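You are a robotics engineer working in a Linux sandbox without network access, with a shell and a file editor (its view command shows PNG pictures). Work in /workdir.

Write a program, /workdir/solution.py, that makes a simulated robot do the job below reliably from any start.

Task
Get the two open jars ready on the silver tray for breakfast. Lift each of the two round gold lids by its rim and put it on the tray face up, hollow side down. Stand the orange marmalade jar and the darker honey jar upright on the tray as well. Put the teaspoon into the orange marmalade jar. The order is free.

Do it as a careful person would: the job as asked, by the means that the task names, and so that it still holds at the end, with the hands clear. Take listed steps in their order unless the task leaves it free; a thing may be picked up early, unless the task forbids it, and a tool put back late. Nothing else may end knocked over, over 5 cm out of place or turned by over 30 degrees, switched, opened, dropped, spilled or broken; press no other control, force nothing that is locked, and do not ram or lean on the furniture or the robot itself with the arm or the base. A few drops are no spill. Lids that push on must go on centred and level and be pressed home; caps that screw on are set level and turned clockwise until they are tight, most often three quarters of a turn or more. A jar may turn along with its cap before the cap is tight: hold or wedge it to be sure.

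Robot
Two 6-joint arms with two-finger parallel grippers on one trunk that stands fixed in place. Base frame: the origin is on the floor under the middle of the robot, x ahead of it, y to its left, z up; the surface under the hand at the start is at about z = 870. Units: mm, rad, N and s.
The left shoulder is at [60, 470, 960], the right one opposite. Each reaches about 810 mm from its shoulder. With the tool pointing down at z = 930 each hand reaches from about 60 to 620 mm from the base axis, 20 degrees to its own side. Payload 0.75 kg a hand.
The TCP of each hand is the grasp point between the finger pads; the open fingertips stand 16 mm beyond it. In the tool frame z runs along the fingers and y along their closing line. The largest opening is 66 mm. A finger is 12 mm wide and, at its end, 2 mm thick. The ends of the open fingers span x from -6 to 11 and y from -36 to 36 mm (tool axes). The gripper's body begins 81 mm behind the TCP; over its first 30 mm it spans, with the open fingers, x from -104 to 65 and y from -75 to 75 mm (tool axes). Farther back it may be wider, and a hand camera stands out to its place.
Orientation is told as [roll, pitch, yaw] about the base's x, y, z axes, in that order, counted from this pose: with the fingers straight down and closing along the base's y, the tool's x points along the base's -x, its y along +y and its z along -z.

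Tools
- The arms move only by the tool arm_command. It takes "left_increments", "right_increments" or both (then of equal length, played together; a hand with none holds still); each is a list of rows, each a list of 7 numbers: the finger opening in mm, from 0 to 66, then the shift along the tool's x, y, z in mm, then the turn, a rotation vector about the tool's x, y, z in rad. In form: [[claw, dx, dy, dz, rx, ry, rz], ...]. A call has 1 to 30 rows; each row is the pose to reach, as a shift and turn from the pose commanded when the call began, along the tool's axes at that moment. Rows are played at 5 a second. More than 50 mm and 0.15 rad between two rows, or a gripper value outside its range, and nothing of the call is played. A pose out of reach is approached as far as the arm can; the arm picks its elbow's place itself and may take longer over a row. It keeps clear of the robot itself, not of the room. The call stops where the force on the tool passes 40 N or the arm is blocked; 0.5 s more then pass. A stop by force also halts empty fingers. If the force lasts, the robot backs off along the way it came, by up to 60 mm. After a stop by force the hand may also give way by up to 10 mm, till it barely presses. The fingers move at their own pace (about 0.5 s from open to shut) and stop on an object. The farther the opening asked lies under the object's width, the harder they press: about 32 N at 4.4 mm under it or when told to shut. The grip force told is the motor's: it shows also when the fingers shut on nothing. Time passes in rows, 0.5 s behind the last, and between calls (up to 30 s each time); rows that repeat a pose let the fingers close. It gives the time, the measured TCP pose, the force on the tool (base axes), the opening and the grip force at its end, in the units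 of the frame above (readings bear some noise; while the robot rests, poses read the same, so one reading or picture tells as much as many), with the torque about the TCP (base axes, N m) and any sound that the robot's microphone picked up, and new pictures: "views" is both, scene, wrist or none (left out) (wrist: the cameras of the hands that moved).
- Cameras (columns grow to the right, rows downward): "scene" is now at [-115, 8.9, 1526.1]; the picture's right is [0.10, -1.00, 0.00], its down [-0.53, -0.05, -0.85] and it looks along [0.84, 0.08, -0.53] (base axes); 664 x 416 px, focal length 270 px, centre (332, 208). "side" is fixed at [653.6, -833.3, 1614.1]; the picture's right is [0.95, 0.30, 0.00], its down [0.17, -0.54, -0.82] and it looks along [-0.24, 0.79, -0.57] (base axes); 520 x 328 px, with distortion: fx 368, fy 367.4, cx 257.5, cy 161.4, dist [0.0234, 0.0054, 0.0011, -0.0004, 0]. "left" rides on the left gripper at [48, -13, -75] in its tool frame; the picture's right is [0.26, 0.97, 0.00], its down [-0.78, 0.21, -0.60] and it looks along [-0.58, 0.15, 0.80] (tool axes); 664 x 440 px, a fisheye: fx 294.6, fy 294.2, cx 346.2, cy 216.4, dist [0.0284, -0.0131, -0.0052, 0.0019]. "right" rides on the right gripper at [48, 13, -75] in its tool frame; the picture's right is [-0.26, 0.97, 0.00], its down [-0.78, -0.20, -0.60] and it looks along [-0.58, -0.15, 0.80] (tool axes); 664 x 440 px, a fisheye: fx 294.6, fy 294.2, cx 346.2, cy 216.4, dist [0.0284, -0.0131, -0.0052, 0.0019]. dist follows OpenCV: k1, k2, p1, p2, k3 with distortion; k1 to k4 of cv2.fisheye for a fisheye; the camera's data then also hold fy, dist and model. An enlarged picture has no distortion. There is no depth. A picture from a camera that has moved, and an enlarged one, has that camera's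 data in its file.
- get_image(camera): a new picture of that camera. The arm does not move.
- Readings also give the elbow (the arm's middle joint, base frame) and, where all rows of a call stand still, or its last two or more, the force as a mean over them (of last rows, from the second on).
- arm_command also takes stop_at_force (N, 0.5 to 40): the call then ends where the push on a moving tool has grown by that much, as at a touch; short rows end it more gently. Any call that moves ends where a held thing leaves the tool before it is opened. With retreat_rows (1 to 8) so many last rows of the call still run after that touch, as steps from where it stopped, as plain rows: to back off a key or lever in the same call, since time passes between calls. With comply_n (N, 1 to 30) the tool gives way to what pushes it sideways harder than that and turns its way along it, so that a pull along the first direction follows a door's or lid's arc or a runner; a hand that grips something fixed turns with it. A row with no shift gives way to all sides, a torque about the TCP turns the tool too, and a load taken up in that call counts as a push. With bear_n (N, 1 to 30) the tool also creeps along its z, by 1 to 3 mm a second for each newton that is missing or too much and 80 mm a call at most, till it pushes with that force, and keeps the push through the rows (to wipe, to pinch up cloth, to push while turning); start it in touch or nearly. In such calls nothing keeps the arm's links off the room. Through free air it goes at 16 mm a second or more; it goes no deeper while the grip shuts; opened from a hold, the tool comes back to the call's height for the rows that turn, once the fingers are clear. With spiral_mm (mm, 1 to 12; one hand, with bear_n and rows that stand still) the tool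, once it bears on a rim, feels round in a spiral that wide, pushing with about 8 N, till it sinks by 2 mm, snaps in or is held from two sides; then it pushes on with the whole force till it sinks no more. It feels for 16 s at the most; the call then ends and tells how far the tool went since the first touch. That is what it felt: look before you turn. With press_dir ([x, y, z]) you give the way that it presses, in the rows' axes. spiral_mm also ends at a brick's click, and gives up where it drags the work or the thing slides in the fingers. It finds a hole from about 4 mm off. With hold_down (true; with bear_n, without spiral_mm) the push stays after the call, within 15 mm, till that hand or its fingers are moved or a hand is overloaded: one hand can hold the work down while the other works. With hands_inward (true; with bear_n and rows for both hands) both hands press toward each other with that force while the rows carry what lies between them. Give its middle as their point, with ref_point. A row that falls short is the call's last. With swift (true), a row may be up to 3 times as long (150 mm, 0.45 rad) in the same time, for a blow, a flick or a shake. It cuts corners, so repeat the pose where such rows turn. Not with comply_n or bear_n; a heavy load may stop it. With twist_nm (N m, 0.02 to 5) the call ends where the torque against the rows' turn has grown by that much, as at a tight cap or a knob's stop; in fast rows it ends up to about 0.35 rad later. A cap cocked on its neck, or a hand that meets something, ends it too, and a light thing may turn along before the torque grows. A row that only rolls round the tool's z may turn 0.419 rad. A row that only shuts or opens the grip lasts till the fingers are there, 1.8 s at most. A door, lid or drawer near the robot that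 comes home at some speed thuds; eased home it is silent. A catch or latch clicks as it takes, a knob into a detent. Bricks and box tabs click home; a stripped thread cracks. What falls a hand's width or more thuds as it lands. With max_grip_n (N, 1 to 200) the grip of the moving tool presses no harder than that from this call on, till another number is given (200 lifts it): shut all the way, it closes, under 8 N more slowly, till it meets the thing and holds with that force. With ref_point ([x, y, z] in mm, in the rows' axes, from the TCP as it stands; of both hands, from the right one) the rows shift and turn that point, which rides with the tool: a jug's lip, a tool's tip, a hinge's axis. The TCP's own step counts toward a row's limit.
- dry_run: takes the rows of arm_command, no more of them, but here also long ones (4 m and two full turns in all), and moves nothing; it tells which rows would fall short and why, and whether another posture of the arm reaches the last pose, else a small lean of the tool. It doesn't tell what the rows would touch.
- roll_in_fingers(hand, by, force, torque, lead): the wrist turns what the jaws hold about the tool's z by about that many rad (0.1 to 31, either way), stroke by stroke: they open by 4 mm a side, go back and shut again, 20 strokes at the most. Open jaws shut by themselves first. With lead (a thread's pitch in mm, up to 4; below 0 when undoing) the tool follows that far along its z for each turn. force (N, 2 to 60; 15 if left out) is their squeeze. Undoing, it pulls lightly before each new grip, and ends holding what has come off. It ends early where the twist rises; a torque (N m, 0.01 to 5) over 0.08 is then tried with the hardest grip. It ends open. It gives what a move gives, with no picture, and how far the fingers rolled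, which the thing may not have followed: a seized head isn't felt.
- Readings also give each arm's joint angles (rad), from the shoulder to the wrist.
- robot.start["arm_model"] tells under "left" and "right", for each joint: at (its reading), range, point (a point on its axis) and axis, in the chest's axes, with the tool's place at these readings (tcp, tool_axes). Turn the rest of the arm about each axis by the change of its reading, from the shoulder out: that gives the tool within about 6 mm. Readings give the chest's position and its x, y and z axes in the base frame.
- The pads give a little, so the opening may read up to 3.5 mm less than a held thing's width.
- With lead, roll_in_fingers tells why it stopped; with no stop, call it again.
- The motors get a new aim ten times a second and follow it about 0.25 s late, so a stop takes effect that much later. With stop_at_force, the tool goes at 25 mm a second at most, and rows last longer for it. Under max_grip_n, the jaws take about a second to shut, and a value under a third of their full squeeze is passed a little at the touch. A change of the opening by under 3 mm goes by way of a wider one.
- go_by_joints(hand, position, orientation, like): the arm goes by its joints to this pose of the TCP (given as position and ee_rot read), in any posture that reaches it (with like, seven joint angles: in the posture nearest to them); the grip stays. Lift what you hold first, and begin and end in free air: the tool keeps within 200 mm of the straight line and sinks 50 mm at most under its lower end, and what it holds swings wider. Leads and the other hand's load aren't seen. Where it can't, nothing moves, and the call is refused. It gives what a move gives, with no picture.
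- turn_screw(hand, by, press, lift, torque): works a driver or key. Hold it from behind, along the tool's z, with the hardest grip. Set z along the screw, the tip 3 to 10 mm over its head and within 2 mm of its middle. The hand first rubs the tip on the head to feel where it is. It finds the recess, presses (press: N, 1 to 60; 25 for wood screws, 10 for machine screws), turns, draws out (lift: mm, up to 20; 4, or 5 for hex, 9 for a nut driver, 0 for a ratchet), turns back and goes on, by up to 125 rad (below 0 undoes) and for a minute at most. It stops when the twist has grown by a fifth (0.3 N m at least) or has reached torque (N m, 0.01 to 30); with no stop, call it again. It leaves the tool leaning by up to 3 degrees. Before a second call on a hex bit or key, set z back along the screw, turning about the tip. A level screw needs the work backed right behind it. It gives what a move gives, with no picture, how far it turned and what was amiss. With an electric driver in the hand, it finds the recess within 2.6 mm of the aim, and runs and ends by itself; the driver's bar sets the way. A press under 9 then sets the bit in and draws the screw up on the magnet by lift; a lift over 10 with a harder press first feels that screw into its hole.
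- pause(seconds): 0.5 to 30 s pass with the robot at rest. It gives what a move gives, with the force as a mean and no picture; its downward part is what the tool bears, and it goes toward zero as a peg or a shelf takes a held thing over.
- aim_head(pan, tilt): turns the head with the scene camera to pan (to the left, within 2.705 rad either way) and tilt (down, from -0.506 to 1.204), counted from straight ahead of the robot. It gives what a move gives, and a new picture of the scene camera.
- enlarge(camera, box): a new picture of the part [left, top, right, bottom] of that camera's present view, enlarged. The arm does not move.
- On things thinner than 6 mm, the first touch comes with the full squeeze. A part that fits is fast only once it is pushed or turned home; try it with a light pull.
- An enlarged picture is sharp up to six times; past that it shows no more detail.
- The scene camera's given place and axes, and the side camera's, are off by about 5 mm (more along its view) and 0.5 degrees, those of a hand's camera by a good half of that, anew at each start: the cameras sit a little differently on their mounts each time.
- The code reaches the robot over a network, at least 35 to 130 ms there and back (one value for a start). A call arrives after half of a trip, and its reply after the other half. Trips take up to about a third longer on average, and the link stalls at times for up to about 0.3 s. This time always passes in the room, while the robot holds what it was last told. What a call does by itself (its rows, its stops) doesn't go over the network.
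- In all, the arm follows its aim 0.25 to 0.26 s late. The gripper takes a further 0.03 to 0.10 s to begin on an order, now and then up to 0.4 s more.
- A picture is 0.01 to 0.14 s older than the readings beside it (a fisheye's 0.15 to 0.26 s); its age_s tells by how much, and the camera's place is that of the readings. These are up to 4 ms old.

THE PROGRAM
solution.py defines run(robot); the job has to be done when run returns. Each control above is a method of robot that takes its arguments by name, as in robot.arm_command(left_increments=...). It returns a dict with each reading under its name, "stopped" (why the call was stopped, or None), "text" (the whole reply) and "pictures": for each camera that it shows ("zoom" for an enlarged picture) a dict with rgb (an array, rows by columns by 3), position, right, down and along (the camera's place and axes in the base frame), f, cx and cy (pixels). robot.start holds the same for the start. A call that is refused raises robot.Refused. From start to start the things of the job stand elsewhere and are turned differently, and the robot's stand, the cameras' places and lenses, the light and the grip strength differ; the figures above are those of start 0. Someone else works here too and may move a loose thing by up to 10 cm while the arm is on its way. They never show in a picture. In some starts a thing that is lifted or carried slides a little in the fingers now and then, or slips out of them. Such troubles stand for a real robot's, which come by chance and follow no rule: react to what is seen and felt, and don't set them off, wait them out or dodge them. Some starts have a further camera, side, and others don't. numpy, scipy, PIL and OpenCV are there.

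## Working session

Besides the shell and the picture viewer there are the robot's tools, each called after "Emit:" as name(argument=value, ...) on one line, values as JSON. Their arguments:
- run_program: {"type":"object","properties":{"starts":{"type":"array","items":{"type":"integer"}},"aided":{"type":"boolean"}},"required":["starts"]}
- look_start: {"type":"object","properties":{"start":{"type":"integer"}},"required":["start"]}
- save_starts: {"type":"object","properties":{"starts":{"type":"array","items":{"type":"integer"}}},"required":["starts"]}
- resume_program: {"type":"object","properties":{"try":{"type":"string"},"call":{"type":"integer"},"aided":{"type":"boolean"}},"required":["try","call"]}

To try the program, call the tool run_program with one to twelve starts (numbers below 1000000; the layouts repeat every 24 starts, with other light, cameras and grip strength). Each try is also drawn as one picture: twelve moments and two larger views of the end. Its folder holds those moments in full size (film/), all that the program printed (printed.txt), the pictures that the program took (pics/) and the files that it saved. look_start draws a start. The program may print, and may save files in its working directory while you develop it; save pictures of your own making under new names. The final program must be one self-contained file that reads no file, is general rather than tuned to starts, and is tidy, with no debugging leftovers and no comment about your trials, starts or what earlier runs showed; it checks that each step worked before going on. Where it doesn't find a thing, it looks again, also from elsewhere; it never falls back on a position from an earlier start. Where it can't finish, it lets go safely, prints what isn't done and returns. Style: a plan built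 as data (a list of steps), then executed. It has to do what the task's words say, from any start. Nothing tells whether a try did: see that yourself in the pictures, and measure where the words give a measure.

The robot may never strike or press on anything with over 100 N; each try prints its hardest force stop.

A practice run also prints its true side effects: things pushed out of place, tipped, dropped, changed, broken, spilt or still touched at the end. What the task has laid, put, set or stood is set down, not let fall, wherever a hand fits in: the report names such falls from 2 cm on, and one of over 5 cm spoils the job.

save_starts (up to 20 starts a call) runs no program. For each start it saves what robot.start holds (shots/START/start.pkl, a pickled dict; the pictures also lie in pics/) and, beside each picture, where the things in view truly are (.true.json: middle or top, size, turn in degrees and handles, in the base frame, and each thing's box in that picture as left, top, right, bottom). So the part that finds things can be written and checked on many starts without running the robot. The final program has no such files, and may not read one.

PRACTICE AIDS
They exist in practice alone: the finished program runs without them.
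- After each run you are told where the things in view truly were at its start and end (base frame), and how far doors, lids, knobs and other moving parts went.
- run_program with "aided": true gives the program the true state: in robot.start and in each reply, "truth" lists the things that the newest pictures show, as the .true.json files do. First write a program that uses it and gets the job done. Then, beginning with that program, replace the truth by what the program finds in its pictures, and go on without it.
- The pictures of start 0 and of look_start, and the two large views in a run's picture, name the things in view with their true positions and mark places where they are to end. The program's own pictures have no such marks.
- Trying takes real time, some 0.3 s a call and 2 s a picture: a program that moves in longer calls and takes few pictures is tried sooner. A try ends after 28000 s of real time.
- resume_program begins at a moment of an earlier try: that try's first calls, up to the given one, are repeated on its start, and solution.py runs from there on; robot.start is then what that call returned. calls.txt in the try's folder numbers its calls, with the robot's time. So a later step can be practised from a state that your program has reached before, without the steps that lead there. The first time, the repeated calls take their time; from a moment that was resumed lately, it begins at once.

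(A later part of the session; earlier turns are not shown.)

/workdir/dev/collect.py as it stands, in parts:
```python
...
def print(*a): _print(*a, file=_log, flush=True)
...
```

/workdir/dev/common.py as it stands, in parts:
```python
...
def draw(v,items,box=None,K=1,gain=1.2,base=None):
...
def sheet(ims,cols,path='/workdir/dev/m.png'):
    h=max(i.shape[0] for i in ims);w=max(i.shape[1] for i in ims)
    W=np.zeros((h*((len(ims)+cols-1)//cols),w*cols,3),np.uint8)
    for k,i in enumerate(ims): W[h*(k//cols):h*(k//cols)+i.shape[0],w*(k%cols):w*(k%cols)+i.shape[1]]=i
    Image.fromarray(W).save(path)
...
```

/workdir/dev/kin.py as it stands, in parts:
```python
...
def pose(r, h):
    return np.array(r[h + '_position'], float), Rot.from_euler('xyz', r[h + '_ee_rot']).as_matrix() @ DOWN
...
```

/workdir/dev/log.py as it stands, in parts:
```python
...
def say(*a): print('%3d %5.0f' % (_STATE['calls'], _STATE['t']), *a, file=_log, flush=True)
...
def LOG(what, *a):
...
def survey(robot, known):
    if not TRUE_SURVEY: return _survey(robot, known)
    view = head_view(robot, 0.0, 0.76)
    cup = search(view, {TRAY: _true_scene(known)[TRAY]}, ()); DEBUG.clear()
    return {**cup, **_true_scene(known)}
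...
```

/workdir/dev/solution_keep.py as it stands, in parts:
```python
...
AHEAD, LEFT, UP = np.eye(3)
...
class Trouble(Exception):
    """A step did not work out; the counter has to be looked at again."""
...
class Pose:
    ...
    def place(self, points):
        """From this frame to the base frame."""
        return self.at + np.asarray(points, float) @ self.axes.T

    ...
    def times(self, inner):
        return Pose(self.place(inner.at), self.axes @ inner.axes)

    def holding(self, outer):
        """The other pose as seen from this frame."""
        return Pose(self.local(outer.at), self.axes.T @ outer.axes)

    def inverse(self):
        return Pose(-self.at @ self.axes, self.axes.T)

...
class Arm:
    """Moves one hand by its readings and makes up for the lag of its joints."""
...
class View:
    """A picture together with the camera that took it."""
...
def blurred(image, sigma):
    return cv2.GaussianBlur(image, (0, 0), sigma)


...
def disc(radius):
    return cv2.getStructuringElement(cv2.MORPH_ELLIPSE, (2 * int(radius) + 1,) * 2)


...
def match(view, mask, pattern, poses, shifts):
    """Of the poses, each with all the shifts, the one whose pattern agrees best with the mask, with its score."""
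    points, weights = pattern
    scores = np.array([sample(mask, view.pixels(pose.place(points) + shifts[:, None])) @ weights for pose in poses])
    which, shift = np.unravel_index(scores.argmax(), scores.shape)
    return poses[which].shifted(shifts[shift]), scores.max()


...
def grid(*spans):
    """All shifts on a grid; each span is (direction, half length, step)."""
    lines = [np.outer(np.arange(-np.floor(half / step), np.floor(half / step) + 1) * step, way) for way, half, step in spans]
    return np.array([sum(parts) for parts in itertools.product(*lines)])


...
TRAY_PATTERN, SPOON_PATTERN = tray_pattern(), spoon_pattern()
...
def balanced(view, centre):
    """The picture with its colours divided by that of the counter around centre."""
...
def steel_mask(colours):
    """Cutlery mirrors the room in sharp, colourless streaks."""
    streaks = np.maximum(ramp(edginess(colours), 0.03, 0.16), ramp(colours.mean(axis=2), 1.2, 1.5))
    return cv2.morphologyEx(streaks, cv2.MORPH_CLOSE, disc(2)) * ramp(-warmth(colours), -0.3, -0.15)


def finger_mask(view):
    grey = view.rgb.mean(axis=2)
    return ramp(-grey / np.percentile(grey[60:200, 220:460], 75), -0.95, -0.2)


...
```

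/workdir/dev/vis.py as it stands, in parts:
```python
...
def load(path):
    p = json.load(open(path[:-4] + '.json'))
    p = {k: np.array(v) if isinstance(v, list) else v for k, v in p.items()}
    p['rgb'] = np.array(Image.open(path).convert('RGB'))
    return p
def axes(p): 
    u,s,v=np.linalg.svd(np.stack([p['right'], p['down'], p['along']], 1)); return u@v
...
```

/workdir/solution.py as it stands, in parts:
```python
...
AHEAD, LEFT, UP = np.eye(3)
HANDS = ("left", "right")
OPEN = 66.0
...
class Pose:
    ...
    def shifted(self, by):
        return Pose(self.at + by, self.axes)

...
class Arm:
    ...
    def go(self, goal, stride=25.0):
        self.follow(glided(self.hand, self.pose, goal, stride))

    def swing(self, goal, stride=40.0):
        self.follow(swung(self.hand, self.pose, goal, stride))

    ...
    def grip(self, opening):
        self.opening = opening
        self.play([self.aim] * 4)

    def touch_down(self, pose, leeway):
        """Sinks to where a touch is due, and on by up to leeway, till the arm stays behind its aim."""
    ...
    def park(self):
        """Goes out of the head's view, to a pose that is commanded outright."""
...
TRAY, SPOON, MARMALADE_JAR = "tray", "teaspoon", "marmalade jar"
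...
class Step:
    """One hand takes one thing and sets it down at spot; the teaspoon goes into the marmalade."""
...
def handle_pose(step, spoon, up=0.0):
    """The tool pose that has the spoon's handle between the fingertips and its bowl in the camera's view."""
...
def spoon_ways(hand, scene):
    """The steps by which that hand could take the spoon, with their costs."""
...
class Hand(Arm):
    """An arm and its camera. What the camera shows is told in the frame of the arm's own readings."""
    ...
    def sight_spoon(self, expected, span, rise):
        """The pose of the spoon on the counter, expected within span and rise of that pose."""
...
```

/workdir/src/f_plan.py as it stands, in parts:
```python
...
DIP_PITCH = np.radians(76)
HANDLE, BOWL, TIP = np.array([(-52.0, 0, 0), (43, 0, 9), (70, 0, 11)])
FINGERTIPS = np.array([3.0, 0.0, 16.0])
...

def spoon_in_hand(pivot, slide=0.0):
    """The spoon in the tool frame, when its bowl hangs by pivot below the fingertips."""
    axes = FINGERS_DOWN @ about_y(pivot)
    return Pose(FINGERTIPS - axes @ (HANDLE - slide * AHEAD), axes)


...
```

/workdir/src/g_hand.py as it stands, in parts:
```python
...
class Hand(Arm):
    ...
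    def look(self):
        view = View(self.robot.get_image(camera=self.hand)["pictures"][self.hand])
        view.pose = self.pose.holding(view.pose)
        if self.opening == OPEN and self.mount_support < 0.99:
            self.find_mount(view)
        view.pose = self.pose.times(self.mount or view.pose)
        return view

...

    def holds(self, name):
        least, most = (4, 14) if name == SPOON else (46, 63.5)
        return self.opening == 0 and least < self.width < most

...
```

View /workdir/dev/m.png

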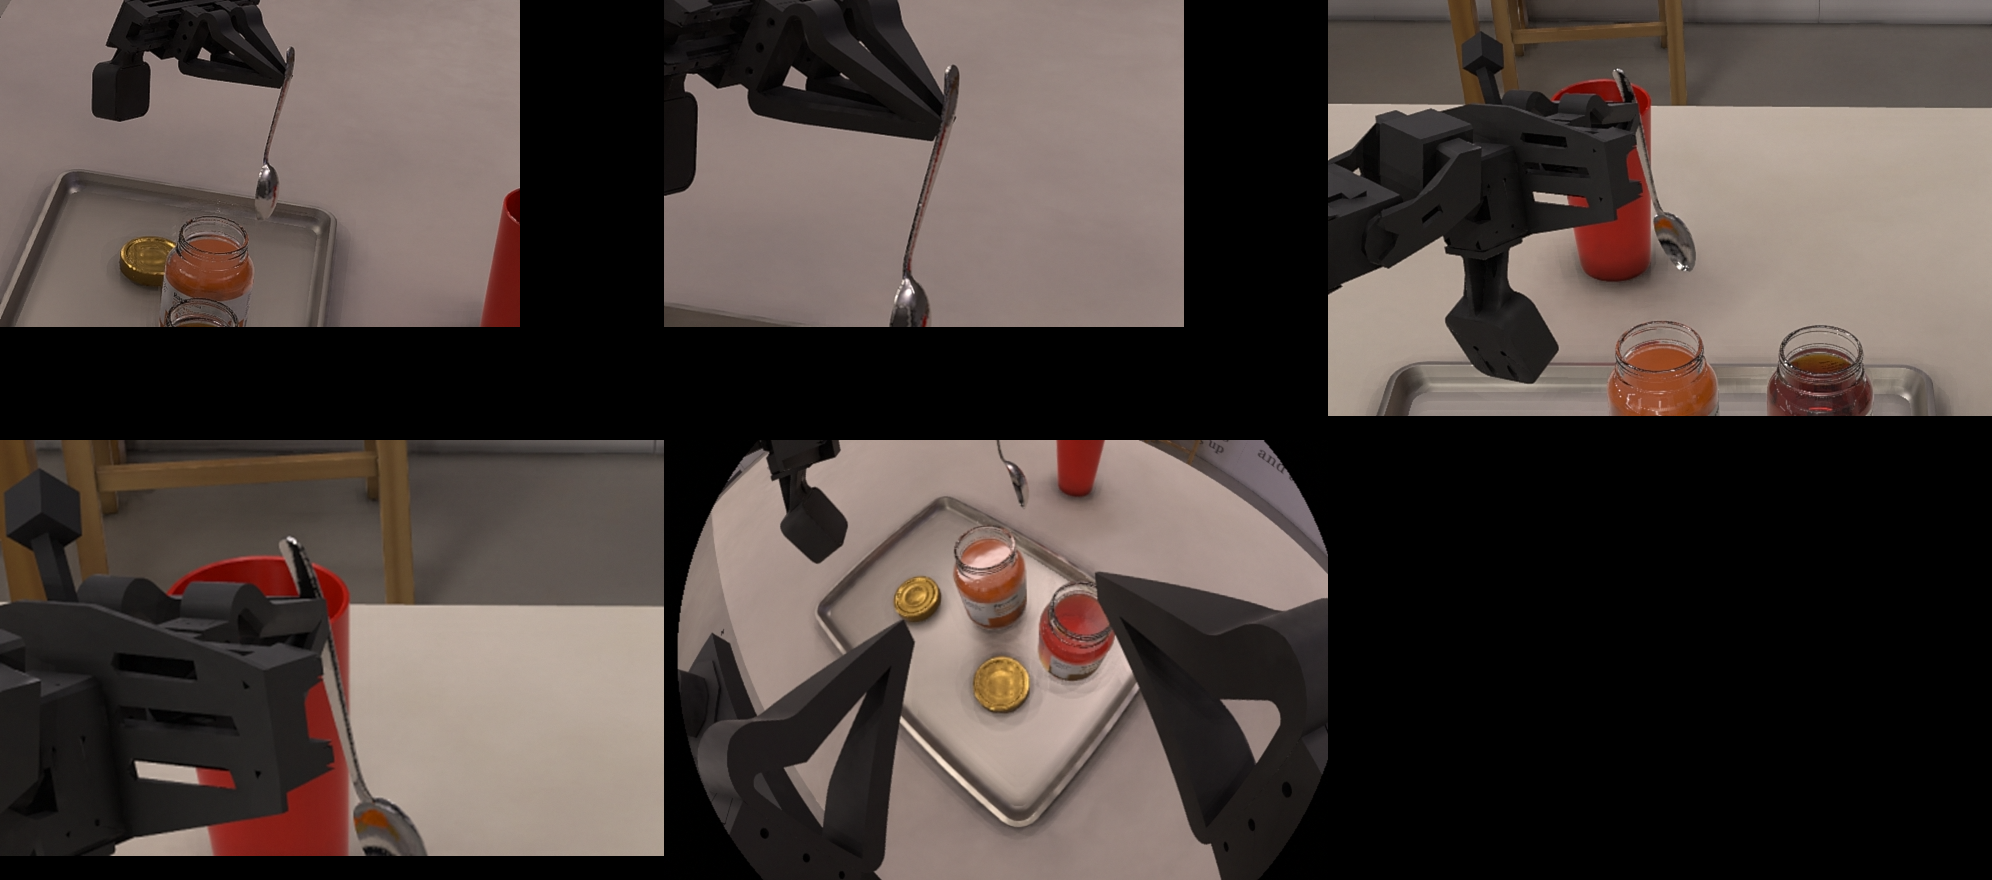

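```bash
cd /workdir && cat > dev/spoontest.py <<'E'
def _run(robot):
    global HANDLE
    hands = {side: Hand(robot, side) for side in HANDS}
    for hand in hands.values(): hand.park()
    for x, pitch, press in ((-40, 0, 0), (-40, 8, 0), (-40, 0, 1.5), (-52, 0, 0), (-33, 0, 0), (-40, 18, 0)):
        HANDLE = np.array([x, 0.0, 0.0])
        if x == -40 and pitch == 0 and not press:
            scene = survey(robot, {})
            hand = hands[min(HANDS, key=lambda h: min(c for c, _ in spoon_ways(h, scene)))]
            spoon = scene[SPOON]
            hand.swing(handle_pose(Step(SPOON, hand.hand, 0.0), spoon, 190))
        step = Step(SPOON, hand.hand, np.radians(pitch)); LOG('step', step)
        try:
            for up, span in ((90, 36), (30, 9)):
                hand.go(handle_pose(step, spoon, up))
                spoon = hand.sight_spoon(spoon, span, 12 if up > 50 else 6)
            hand.opening = 24.0
            hand.go(handle_pose(step, spoon, 18), 10.0)
            hand.touch_down(handle_pose(step, spoon, 12), 32)
            grasp = Pose(hand.pose.at, handle_pose(step, spoon).axes)
            if press: hand.go(grasp.shifted(-press * UP), 4.0)
            hand.grip(0.0)
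            LOG('at', 'spoon gripped', hand, handle_pose(step, spoon))
            hand.go(grasp.shifted(40 * UP), 8.0)
            LOG('look', hand, 'RESULT x %d pitch %d press %.1f w %.1f' % (x, pitch, press, hand.width))
            hand.go(grasp.shifted(1 * UP), 8.0)
        except Trouble as e: say('TROUBLE', e)
        hand.grip(24.0); hand.go(hand.pose.shifted(40 * UP)); hand.opening = OPEN
E
cat src/[a-z]_*.py dev/log.py dev/spoontest.py > solution.py
```

```text
(no output)
```

Emit:
run_program(starts=[0,1,2,4,6], aided=true)

```text
start 0: the program ran to its end; ended at 135 s after 99 calls; force stops 0; side effects: none; picture: runs/019_start0/film.png
truly, at the start (base frame, mm): lid middle [470.0, 356.0, 877.0], turned -180.0 degrees; baking tray middle [560.0, 96.0, 879.0], turned -90.0 degrees; lid middle [470.0, -164.0, 877.0], turned -180.0 degrees; honey jar middle [660.0, -283.0, 918.0], turned -17.0 degrees; orange marmalade jar middle [702.0, 359.0, 921.0], turned 30.0 degrees; teaspoon middle [361.0, 286.0, 877.0], turned -111.0 degrees; hob power key middle [399.0, -775.0, 874.0], slid to -0.0 (shut 0.0, open 2.0)
truly, at the end (base frame, mm): lid middle [470.0, 356.0, 877.0], turned -180.0 degrees; baking tray middle [560.0, 96.0, 879.0], turned -90.0 degrees; lid middle [470.0, -164.0, 877.0], turned -180.0 degrees; honey jar middle [660.0, -283.0, 918.0], turned -17.0 degrees; orange marmalade jar middle [702.0, 359.0, 921.0], turned 30.0 degrees; teaspoon middle [363.0, 290.0, 877.0], turned -112.0 degrees; hob power key middle [399.0, -775.0, 874.0], slid to -0.0 (shut 0.0, open 2.0); hob minus key middle [399.0, -815.0, 874.0], slid to -0.0 (shut 0.0, open 2.0); hob plus key middle [399.0, -855.0, 874.0], slid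 to -0.0 (shut 0.0, open 2.0); hob one zone key middle [399.0, -915.0, 874.0], slid to -0.0 (shut 0.0, open 2.0)
truly, parts that move: hob power key slides from 0 (shut) to 2 (open) mm: -0 at the start, -0 to -0 on the way, -0 at the end; hob minus key slides from 0 (shut) to 2 (open) mm: -0 at the start, -0 to -0 on the way, -0 at the end; hob plus key slides from 0 (shut) to 2 (open) mm: -0 at the start, -0 to -0 on the way, -0 at the end; hob one zone key slides from 0 (shut) to 2 (open) mm: -0 at the start, -0 to -0 on the way, -0 at the end; island upper wide drawer slides from 0 (shut) to 430 (open) mm: 0 at the start, 0 to 0 on the way, 0 at the end

start 1: the program ran to its end; ended at 148 s after 103 calls; force stops 0; side effects: none; picture: runs/019_start1/film.png
truly, at the start (base frame, mm): lid middle [470.0, 274.0, 877.0], turned -180.0 degrees; baking tray middle [560.0, 14.0, 879.0], turned -90.0 degrees; lid middle [470.0, -246.0, 877.0], turned -180.0 degrees; honey jar middle [619.0, -357.0, 918.0], turned 115.0 degrees; orange marmalade jar middle [709.0, 302.0, 921.0], turned -144.0 degrees; teaspoon middle [325.0, 20.0, 877.0], turned -54.0 degrees
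truly, at the end (base frame, mm): lid middle [470.0, 274.0, 877.0], turned -180.0 degrees; baking tray middle [560.0, 14.0, 879.0], turned -90.0 degrees; lid middle [470.0, -246.0, 877.0], turned -180.0 degrees; honey jar middle [619.0, -357.0, 918.0], turned 115.0 degrees; orange marmalade jar middle [709.0, 302.0, 921.0], turned -144.0 degrees; teaspoon middle [330.0, 26.0, 877.0], turned -54.0 degrees; hob power key middle [399.0, -775.0, 874.0], slid to -0.0 (shut 0.0, open 2.0); hob minus key middle [399.0, -815.0, 874.0], slid to -0.0 (shut 0.0, open 2.0); hob plus key middle [399.0, -855.0, 874.0], slid to -0.0 (shut 0.0, open 2.0); island upper wide drawer middle [565.0, 50.0, 599.0], slid to 0.0 (shut 0.0, open 430.0); hob one zone key middle [399.0, -915.0, 874.0], slid to -0.0 (shut 0.0, open 2.0)
truly, parts that move: hob power key slides from 0 (shut) to 2 (open) mm: -0 at the start, -0 to -0 on the way, -0 at the end; hob minus key slides from 0 (shut) to 2 (open) mm: -0 at the start, -0 to -0 on the way, -0 at the end; hob plus key slides from 0 (shut) to 2 (open) mm: -0 at the start, -0 to -0 on the way, -0 at the end; hob one zone key slides from 0 (shut) to 2 (open) mm: -0 at the start, -0 to -0 on the way, -0 at the end; island upper wide drawer slides from 0 (shut) to 430 (open) mm: 0 at the start, 0 to 0 on the way, 0 at the end

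start 2: the program ran to its end; ended at 153 s after 109 calls; force stops 0; side effects: none; picture: runs/019_start2/film.png
truly, at the start (base frame, mm): lid middle [470.0, 164.0, 877.0], turned 180.0 degrees; baking tray middle [596.0, -141.0, 879.0], turned -3.0 degrees; lid middle [470.0, -356.0, 877.0], turned 180.0 degrees; honey jar middle [666.0, -478.0, 918.0], turned -40.0 degrees; orange marmalade jar middle [724.0, 230.0, 921.0], turned -118.0 degrees; teaspoon middle [316.0, 86.0, 877.0], turned 72.0 degrees
truly, at the end (base frame, mm): lid middle [470.0, 164.0, 877.0], turned 180.0 degrees; baking tray middle [596.0, -141.0, 879.0], turned -3.0 degrees; lid middle [470.0, -356.0, 877.0], turned 180.0 degrees; honey jar middle [666.0, -478.0, 918.0], turned -40.0 degrees; orange marmalade jar middle [724.0, 230.0, 921.0], turned -118.0 degrees; teaspoon middle [303.0, 91.0, 877.0], turned 77.0 degrees; hob power key middle [399.0, -925.0, 874.0], slid to -0.0 (shut 0.0, open 2.0)
truly, parts that move: hob power key slides from 0 (shut) to 2 (open) mm: -0 at the start, -0 to -0 on the way, -0 at the end; island upper wide drawer slides from 0 (shut) to 430 (open) mm: 0 at the start, 0 to 0 on the way, 0 at the end

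start 4: the program ran to its end; ended at 148 s after 105 calls; force stops 0; side effects: none; picture: runs/019_start4/film.png
truly, at the start (base frame, mm): lid middle [470.0, 200.0, 877.0], turned -180.0 degrees; baking tray middle [560.0, -60.0, 879.0], turned -90.0 degrees; lid middle [470.0, -320.0, 877.0], turned -180.0 degrees; honey jar middle [639.0, -460.0, 918.0], turned 69.0 degrees; orange marmalade jar middle [579.0, 256.0, 921.0], turned -62.0 degrees; teaspoon middle [340.0, 93.0, 877.0], turned -159.0 degrees
truly, at the end (base frame, mm): lid middle [470.0, 200.0, 877.0], turned -180.0 degrees; baking tray middle [560.0, -60.0, 879.0], turned -90.0 degrees; lid middle [470.0, -320.0, 877.0], turned -180.0 degrees; honey jar middle [639.0, -460.0, 918.0], turned 69.0 degrees; orange marmalade jar middle [579.0, 256.0, 921.0], turned -62.0 degrees; teaspoon middle [349.0, 85.0, 877.0], turned -160.0 degrees; hob power key middle [399.0, -925.0, 874.0], slid to -0.0 (shut 0.0, open 2.0)
truly, parts that move: hob power key slides from 0 (shut) to 2 (open) mm: -0 at the start, -0 to -0 on the way, -0 at the end; island upper wide drawer slides from 0 (shut) to 430 (open) mm: 0 at the start, 0 to 0 on the way, 0 at the end

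start 6: the program ran to its end; ended at 147 s after 102 calls; force stops 0; side effects: none; picture: runs/019_start6/film.png
truly, at the start (base frame, mm): lid middle [470.0, 142.0, 877.0], turned 180.0 degrees; baking tray middle [584.0, -129.0, 879.0], turned 91.0 degrees; lid middle [470.0, -378.0, 877.0], turned 180.0 degrees; honey jar middle [557.0, -466.0, 918.0], turned 18.0 degrees; orange marmalade jar middle [615.0, 244.0, 921.0], turned 155.0 degrees; teaspoon middle [340.0, 38.0, 877.0], turned 170.0 degrees
truly, at the end (base frame, mm): lid middle [470.0, 142.0, 877.0], turned 180.0 degrees; baking tray middle [584.0, -129.0, 879.0], turned 91.0 degrees; lid middle [470.0, -378.0, 877.0], turned 180.0 degrees; honey jar middle [557.0, -466.0, 918.0], turned 18.0 degrees; orange marmalade jar middle [615.0, 244.0, 921.0], turned 155.0 degrees; teaspoon middle [343.0, 18.0, 877.0], turned 164.0 degrees
```

```bash
cd /workdir && for r in runs/019*; do echo $r; grep -E "RESULT|TROUBLE|Error|STEP.* 0 0.0" $r/log.txt | grep -v STEP | cut -c12-140; done; grep -E "gripped" runs/019_start[26]/log.txt | cut -c1-200
```

```text
runs/019_start0
 look RESULT x -40 pitch 0 press 0.0 w 7.2 true [360.0, 287.0] foot [907.0, 924.0] tilt 4 yaw -112.0
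 look RESULT x -40 pitch 8 press 0.0 w 7.4 true [360.0, 286.0] foot [909.0, 924.0] tilt 1 yaw -112.0
 look RESULT x -40 pitch 0 press 1.5 w 7.0 true [361.0, 288.0] foot [909.0, 924.0] tilt 1 yaw -111.0
 look RESULT x -52 pitch 0 press 0.0 w 8.0 true [361.0, 288.0] foot [908.0, 924.0] tilt 4 yaw -111.0
 look RESULT x -33 pitch 0 press 0.0 w 6.9 true [361.0, 288.0] foot [908.0, 925.0] tilt 5 yaw -112.0
 look RESULT x -40 pitch 18 press 0.0 w 7.1 true [362.0, 288.0] foot [909.0, 925.0] tilt 1 yaw -112.0
runs/019_start1
 look RESULT x -40 pitch 0 press 0.0 w 7.5 true [325.0, 22.0] foot [909.0, 925.0] tilt 2 yaw -54.0
 look RESULT x -40 pitch 8 press 0.0 w 7.4 true [328.0, 22.0] foot [909.0, 926.0] tilt 3 yaw -53.0
 look RESULT x -40 pitch 0 press 1.5 w 7.4 true [329.0, 23.0] foot [910.0, 927.0] tilt 6 yaw -54.0
 look RESULT x -52 pitch 0 press 0.0 w 8.1 true [329.0, 24.0] foot [909.0, 924.0] tilt 3 yaw -54.0
 look RESULT x -33 pitch 0 press 0.0 w 6.8 true [330.0, 26.0] foot [908.0, 924.0] tilt 2 yaw -54.0
 look RESULT x -40 pitch 18 press 0.0 w 6.9 true [330.0, 28.0] foot [907.0, 926.0] tilt 6 yaw -53.0
runs/019_start2
 look RESULT x -40 pitch 0 press 0.0 w 7.4 true [314.0, 87.0] foot [909.0, 925.0] tilt 3 yaw 73.0
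 look RESULT x -40 pitch 8 press 0.0 w 7.5 true [313.0, 87.0] foot [908.0, 926.0] tilt 6 yaw 72.0
 look RESULT x -40 pitch 0 press 1.5 w 7.2 true [311.0, 89.0] foot [908.0, 926.0] tilt 6 yaw 73.0
 look RESULT x -52 pitch 0 press 0.0 w 8.1 true [310.0, 88.0] foot [909.0, 924.0] tilt 1 yaw 73.0
 look RESULT x -33 pitch 0 press 0.0 w 6.8 true [306.0, 90.0] foot [908.0, 923.0] tilt 1 yaw 75.0
 look RESULT x -40 pitch 18 press 0.0 w 7.3 true [303.0, 91.0] foot [908.0, 925.0] tilt 5 yaw 77.0
runs/019_start4
 look RESULT x -40 pitch 0 press 0.0 w 7.2 true [341.0, 90.0] foot [907.0, 924.0] tilt 5 yaw -158.0
 look RESULT x -40 pitch 8 press 0.0 w 7.3 true [342.0, 89.0] foot [909.0, 926.0] tilt 4 yaw -158.0
 look RESULT x -40 pitch 0 press 1.5 w 7.5 true [344.0, 87.0] foot [910.0, 927.0] tilt 5 yaw -159.0
 look RESULT x -52 pitch 0 press 0.0 w 8.0 true [344.0, 85.0] foot [909.0, 926.0] tilt 6 yaw -161.0
ROUBLE the left arm was stopped: stopped in row 9 (left hand): the held thing left the tool; the commanded pose is now the measur
 look RESULT x -40 pitch 18 press 0.0 w 0.3 true [349.0, 85.0] foot [869.0, 885.0] tilt 5 yaw -160.0
runs/019_start6
 look RESULT x -40 pitch 0 press 0.0 w 7.4 true [340.0, 37.0] foot [910.0, 926.0] tilt 3 yaw 171.0
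 look RESULT x -40 pitch 8 press 0.0 w 0.2 true [342.0, 35.0] foot [869.0, 885.0] tilt 5 yaw 171.0
 look RESULT x -40 pitch 0 press 1.5 w 7.2 true [342.0, 35.0] foot [909.0, 926.0] tilt 6 yaw 171.0
 look RESULT x -52 pitch 0 press 0.0 w 8.3 true [343.0, 33.0] foot [912.0, 927.0] tilt 0 yaw 172.0
 look RESULT x -33 pitch 0 press 0.0 w 7.0 true [344.0, 29.0] foot [913.0, 930.0] tilt 5 yaw 173.0
 look RESULT x -40 pitch 18 press 0.0 w 0.1 true [345.0, 29.0] foot [869.0, 885.0] tilt 5 yaw 173.0
runs/019_start2/log.txt: 19    32   spoon gripped err [ 0.7 -0.5  0.2] deg [-0.  -0.4 -0.1] w 7.4 F [-1.5  0.4  0.2] q [-1.02, 0.5, 1.44, 0.0, 1.2, -2.32]
runs/019_start2/log.txt: 36    55   spoon gripped err [ 0.1 -0.5 -0.6] deg [-0.1 -0.4 -0.4] w 7.5 F [ 5.1 -0.6 -0.6] q [-1.07, 0.56, 1.33, -0.13, 1.34, -2.29]
runs/019_start2/log.txt: 54    78   spoon gripped err [-0.  -2.  -2.2] deg [-0.1 -0.3  0. ] w 7.3 F [-13.1   1.1  -0.2] q [-1.03, 0.49, 1.45, 0.0, 1.2, -2.33]
runs/019_start2/log.txt: 71   101   spoon gripped err [ 0.7 -0.3 -2. ] deg [ 0.  -0.4 -0.2] w 8.1 F [ 5.  -0.4 -0.6] q [-1.05, 0.51, 1.42, -0.0, 1.21, -2.37]
runs/019_start2/log.txt: 87   122   spoon gripped err [ 1.  -0.3 -0.2] deg [ 0.  -0.6 -0. ] w 6.8 F [6.6 0.  0.2] q [-1.02, 0.46, 1.5, -0.0, 1.17, -2.36]
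runs/019_start2/log.txt:104   145   spoon gripped err [-0.1 -1.  -1.6] deg [-0.2 -0.4 -0.2] w 7.3 F [0.5 1.  0. ] q [-1.12, 0.66, 1.17, -0.29, 1.53, -2.33]
runs/019_start6/log.txt: 20    38   spoon gripped err [1.8 0.5 2.2] deg [ 0.  -0.4  0.1] w 7.4 F [-13.8  -0.7   0.2] q [-0.94, 0.73, 1.03, -0.0, 1.37, 2.34]
runs/019_start6/log.txt: 34    56   spoon gripped err [ 2.1  1.7 10.3] deg [ 0.2 -0.5  0.1] w 0.2 F [-7.5 -0.7 -2.6] q [-0.91, 0.84, 0.82, 0.15, 1.57, 2.27]
runs/019_start6/log.txt: 51    78   spoon gripped err [1.2 0.4 1.7] deg [0.  0.  0.2] w 7.2 F [-22.8  -0.2   0.3] q [-0.94, 0.75, 1.0, 0.0, 1.39, 2.35]
runs/019_start6/log.txt: 67    99   spoon gripped err [ 2.  -0.1  3.3] deg [-0.2 -0.6  0.2] w 8.3 F [ 3.7 -0.6 -0.2] q [-0.93, 0.79, 0.93, 0.0, 1.41, 2.34]
runs/019_start6/log.txt: 84   120   spoon gripped err [3.2 0.6 2.9] deg [ 0.  -0.7 -0.1] w 7.0 F [-4.7  0.6 -0.2] q [-0.95, 0.75, 1.0, -0.0, 1.38, 2.31]
runs/019_start6/log.txt: 97   139   spoon gripped err [ 3.   1.4 23.4] deg [ 0.2 -1.4 -0.2] w 0.1 F [-6.2 -0.7 -0.1] q [-0.87, 1.08, 0.37, 0.42, 1.84, 2.1]
```

```bash
cd /workdir && sed -n '/^ *7[0-9] .*STEP/,$p' runs/019_start4/log.txt | cut -c1-200 | tail -32; echo; grep -E "touch|gripped|STEP" runs/019_start6/log.txt | cut -c1-150 | head -24; grep -E "^(2[6-9]|3[0-4]) " runs/019_start6/joints.txt
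```

```text
 77   109 STEP teaspoon left 0 0.0 0.0 None
 79   110  spoon 0.68 [335.  74. 874.] moved [-4. -5.  0.] yaw -159.0 true [345.0, 86.0] foot [870.0, 884.0] tilt 0 yaw -161.0
 81   113  spoon 0.76 [338.  78. 872.] moved [ 3.  4. -2.] yaw -159.0 true [345.0, 86.0] foot [870.0, 884.0] tilt 0 yaw -161.0
 83   116   touch 3.0 -1.0
 84   117   touch 7.0 0.8
 85   118   touch 11.0 1.2
 86   119   touch 15.0 1.8
 87   121   touch 19.0 5.6
 89   123 MOVED teaspoon [345.0, 86.0, 877.0] -> [346.0, 83.0, 877.0] yaw -161.0 -> -160.0 tilt 6
 89   123   spoon gripped err [ 1.  -0.  -0.8] deg [-0.1 -0.6  0.1] w 7.2 F [-1.7 -0.3 -0.1] q [-0.89, 0.54, 1.37, 0.0, 1.22, 1.88]
 90   126 STOPPED stopped in row 9 (left hand): the held thing left the tool; the commanded pose is now the measured one
 90   126 TROUBLE the left arm was stopped: stopped in row 9 (left hand): the held thing left the tool; the commanded pose is now the measured one
 92   129 STEP teaspoon left 18 0.0 0.0 None
 94   130  spoon 0.73 [344.  75. 878.] moved [ 6. -3.  6.] yaw -159.0 true [349.0, 85.0] foot [869.0, 885.0] tilt 5 yaw -160.0
 96   133  spoon 0.77 [342.  76. 872.] moved [-2.  1. -6.] yaw -159.0 true [349.0, 85.0] foot [869.0, 885.0] tilt 5 yaw -160.0
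 98   137   touch 3.0 12.0
100   140   spoon gripped err [ 5.7 -2.5 25.5] deg [ 0.  -2.3 -0.2] w 0.3 F [-2.  -0.2 -6.1] q [-0.76, 0.63, 1.15, 0.42, 1.4, 1.78]
102   142   look RESULT x -40 pitch 18 press 0.0 w 0.3 true [349.0, 85.0] foot [869.0, 885.0] tilt 5 yaw -160.0

  9    24 STEP teaspoon left 0 0.0 0.0 None
 15    32   touch 3.0 0.3
 16    33   touch 7.0 -1.4
 17    34   touch 11.0 1.9
 18    35   touch 15.0 4.2
 20    38   spoon gripped err [1.8 0.5 2.2] deg [ 0.  -0.4  0.1] w 7.4 F [-13.8  -0.7   0.2] q [-0.94, 0.73, 1.03, -0.0, 1.37, 2.34]
 25    46 STEP teaspoon left 8 0.0 0.0 None
 31    53   touch 3.0 -0.5
 32    54   touch 7.0 2.6
 34    56   spoon gripped err [ 2.1  1.7 10.3] deg [ 0.2 -0.5  0.1] w 0.2 F [-7.5 -0.7 -2.6] q [-0.91, 0.84, 0.82, 0.15, 1.57, 2.27]
 39    64 STEP teaspoon left 0 0.0 0.0 None
 45    71   touch 3.0 -0.4
 46    72   touch 7.0 2.1
 47    73   touch 11.0 0.3
 48    74   touch 15.0 4.2
 51    78   spoon gripped err [1.2 0.4 1.7] deg [0.  0.  0.2] w 7.2 F [-22.8  -0.2   0.3] q [-0.94, 0.75, 1.0, 0.0, 1.39, 2.35]
 56    86 STEP teaspoon left 0 0.0 0.0 None
 62    93   touch 3.0 1.2
 63    94   touch 7.0 1.2
 64    95   touch 11.0 2.4
 65    96   touch 15.0 6.4
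 67    99   spoon gripped err [ 2.  -0.1  3.3] deg [-0.2 -0.6  0.2] w 8.3 F [ 3.7 -0.6 -0.2] q [-0.93, 0.79, 0.93, 0.0, 1.41, 2.34]
 72   107 STEP teaspoon left 0 0.0 0.0 None
 78   113   touch 3.0 -1.7
26 l n 5 q  -906   747   719   168  1769  2268 | lag    -2    11     7    -6     1     4 | z 972.4 F [-28.    0.1  -7.3]
28 l n 5 q  -901   846   730   157  1664  2282 | lag     0    15   -14    -3    15    -2 | z 914.7 F [-7.8 -0.6  1.7]
30 l n 4 q  -909   841   793   151  1599  2271 | lag     4    58   -14    -6    10     8 | z 898.1 F [32.8  1.7  0.2]
31 l n 5 q  -908   839   828   155  1563  2266 | lag     5    52     0     0     1     0 | z 888.8 F [32.7 -0.   1. ]
32 l n 3 q  -909   838   832   151  1557  2269 | lag     4    29    -6    -3     5     3 | z 887.9 F [16.4  0.8  3.6]
33 l n 2 q  -908   838   833   148  1557  2271 | lag     0    29     7    -2     0     2 | z 887.9 F [-2.3  0.5 -2.1]
34 l n 4 q  -909   840   820   148  1566  2270 | lag     0    31    -6    -2     8     1 | z 890.6 F [-7.6 -0.4 -2.6]
```

```bash
cd /workdir && python - <<'E'
p='/workdir/src/g_hand.py'; s=open(p).read()
s=s.replace('''    def holds(self, name):''','''    def sight_held_spoon(self):
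        """How far the spoon has pivoted in the shut fingers, by where its bowl shows between them."""
        view = self.look()
        fingers = cv2.morphologyEx((finger_mask(view) > 0.5).astype(np.float32), cv2.MORPH_OPEN, disc(7))
        mask = blurred(steel_mask(balanced(view, self.pose.at)) * (1 - cv2.dilate(fingers, disc(3))), 1.2)
        points, weights = (part[SPOON_PATTERN[0][:, 0] > 10] for part in SPOON_PATTERN)
        poses = [self.pose.times(spoon_in_hand(pivot)) for pivot in np.arange(-0.3, 0.7, 0.015)]
        pose, score = match(view, mask, (points, weights / weights[weights > 0].sum()), poses, grid((self.pose.axes[:, 1], 5, 1)))
        LOG('held', view, pose, score, self, mask)
        if score < 0.15:
            raise Trouble(f"the teaspoon sits badly in the {self.hand} hand")
        return self.pose.holding(pose)

    def holds(self, name):''')
open(p,'w').write(s)
p='/workdir/src/f_plan.py'; s=open(p).read()
s=s.replace('''def spoon_in_hand(pivot, slide=0.0):''','''def spoon_in_hand(pivot):''').replace("axes @ (HANDLE - slide * AHEAD)","axes @ HANDLE")
s=s.replace("HANDLE, BOWL, TIP = np.array([(-52.0, 0, 0), (43, 0, 9), (70, 0, 11)])","HANDLE, TIP = np.array([(-43.0, 0, 0), (70, 0, 11)])")
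open(p,'w').write(s)
E
cat > dev/fake.py <<'E'
exec(open('/workdir/dev/common.py').read())
import json,re
def load_pic(path):
    d=json.load(open(path[:-3]+'json')); d['rgb']=np.array(Image.open(path).convert('RGB')); return d
_S=pickle.load(open('/workdir/shots/0/start.pkl','rb'))
class _R: start=_S
NOMINAL={h:Arm(_R,h).pose.holding(View(_S['pictures'][h]).pose) for h in HANDS}
class FakeHand(Hand):
    def __init__(s,hand): Hand.__init__(s,s,hand)
    start=_S
    def show(s,path,opening):
        s.pic=load_pic(path); s.pose=View(s.pic).pose.times(NOMINAL[s.hand].inverse()); s.opening=opening
    def get_image(s,camera): return {'pictures':{camera:s.pic}}
def run_pics(run):
    """(call number in log, hand, path) for wrist pictures"""
    calls=[l.split() for l in open(run+'/calls.txt')]
    gets=[int(c[0]) for c in calls if c[3]=='get_image']
    return sorted(glob.glob(run+'/pics/*left.png')+glob.glob(run+'/pics/*right.png'))
E
cat > dev/ev7.py <<'E'
exec(open('/workdir/dev/fake.py').read())
ims=[]
def LOG(what,*a):
    if what=='held':
        view,pose,score,hand,mask=a; h=hand.pose.holding(pose)
        pv=np.degrees(np.arctan2(h.axes[2,0],-h.axes[0,0])); print('  pivot %.1f y %.0f score %.2f'%(pv,h.at[1],score))
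        box=(250,110,170,260)
        ims.append(np.hstack([draw(view,[(pose.place(SPOON_PATTERN[0][SPOON_PATTERN[1]<0]),(0,255,0))],box),draw(view,[],box,base=mask)]))
for run,hx in [(r,-40) for r in sorted(glob.glob('runs/019*'))]+[('runs/017_start0',-52),('runs/015_start0',-52)]:
    fs=[f for f in run_pics(run) if '000_' not in f]; side='left' if 'left' in fs[-1] else 'right'
    h=FakeHand(side); print(run,len(fs))
    if '019' in run: use=[(2,-40),(5,-40),(11,-52)]; h.show(fs[0],OPEN)
    elif '017' in run: use=[(5,-52),(6,-52),(7,-52)]; h.show(fs[2],OPEN)
    else: use=[(-3,-52),(-2,-52)]; h.show(fs[-8],OPEN)
    h.look()
    for k,hx in use:
        HANDLE=np.array([hx,0.,0.]); h.show(fs[k],0)
        try: h.sight_held_spoon()
        except Trouble as e: print(e)
sheet(ims,5)
E
python dev/ev7.py
```

```text
runs/019_start0 18
  pivot 3.4 y 3 score 0.53
  pivot 11.2 y 3 score 0.52
  pivot 3.4 y 3 score 0.58
runs/019_start1 18
  pivot 33.5 y 5 score 0.43
  pivot 10.3 y -0 score 0.46
  pivot 39.5 y 4 score 0.54
runs/019_start2 18
  pivot 36.1 y 2 score 0.51
  pivot 39.5 y 3 score 0.46
  pivot 39.5 y 3 score 0.58
runs/019_start4 17
  pivot 2.6 y 2 score 0.49
  pivot 10.3 y 3 score 0.45
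  pivot 1.7 y -1 score 0.49
runs/019_start6 18
  pivot 36.1 y 2 score 0.46
  pivot -17.2 y -5 score 0.00
the teaspoon sits badly in the left hand
  pivot 39.5 y 4 score 0.49
runs/017_start0 16
  pivot 12.0 y 3 score 0.57
  pivot 22.3 y 3 score 0.50
  pivot 24.1 y 5 score 0.28
runs/015_start0 38
  pivot 11.2 y 4 score 0.58
  pivot 21.5 y 5 score 0.39
```

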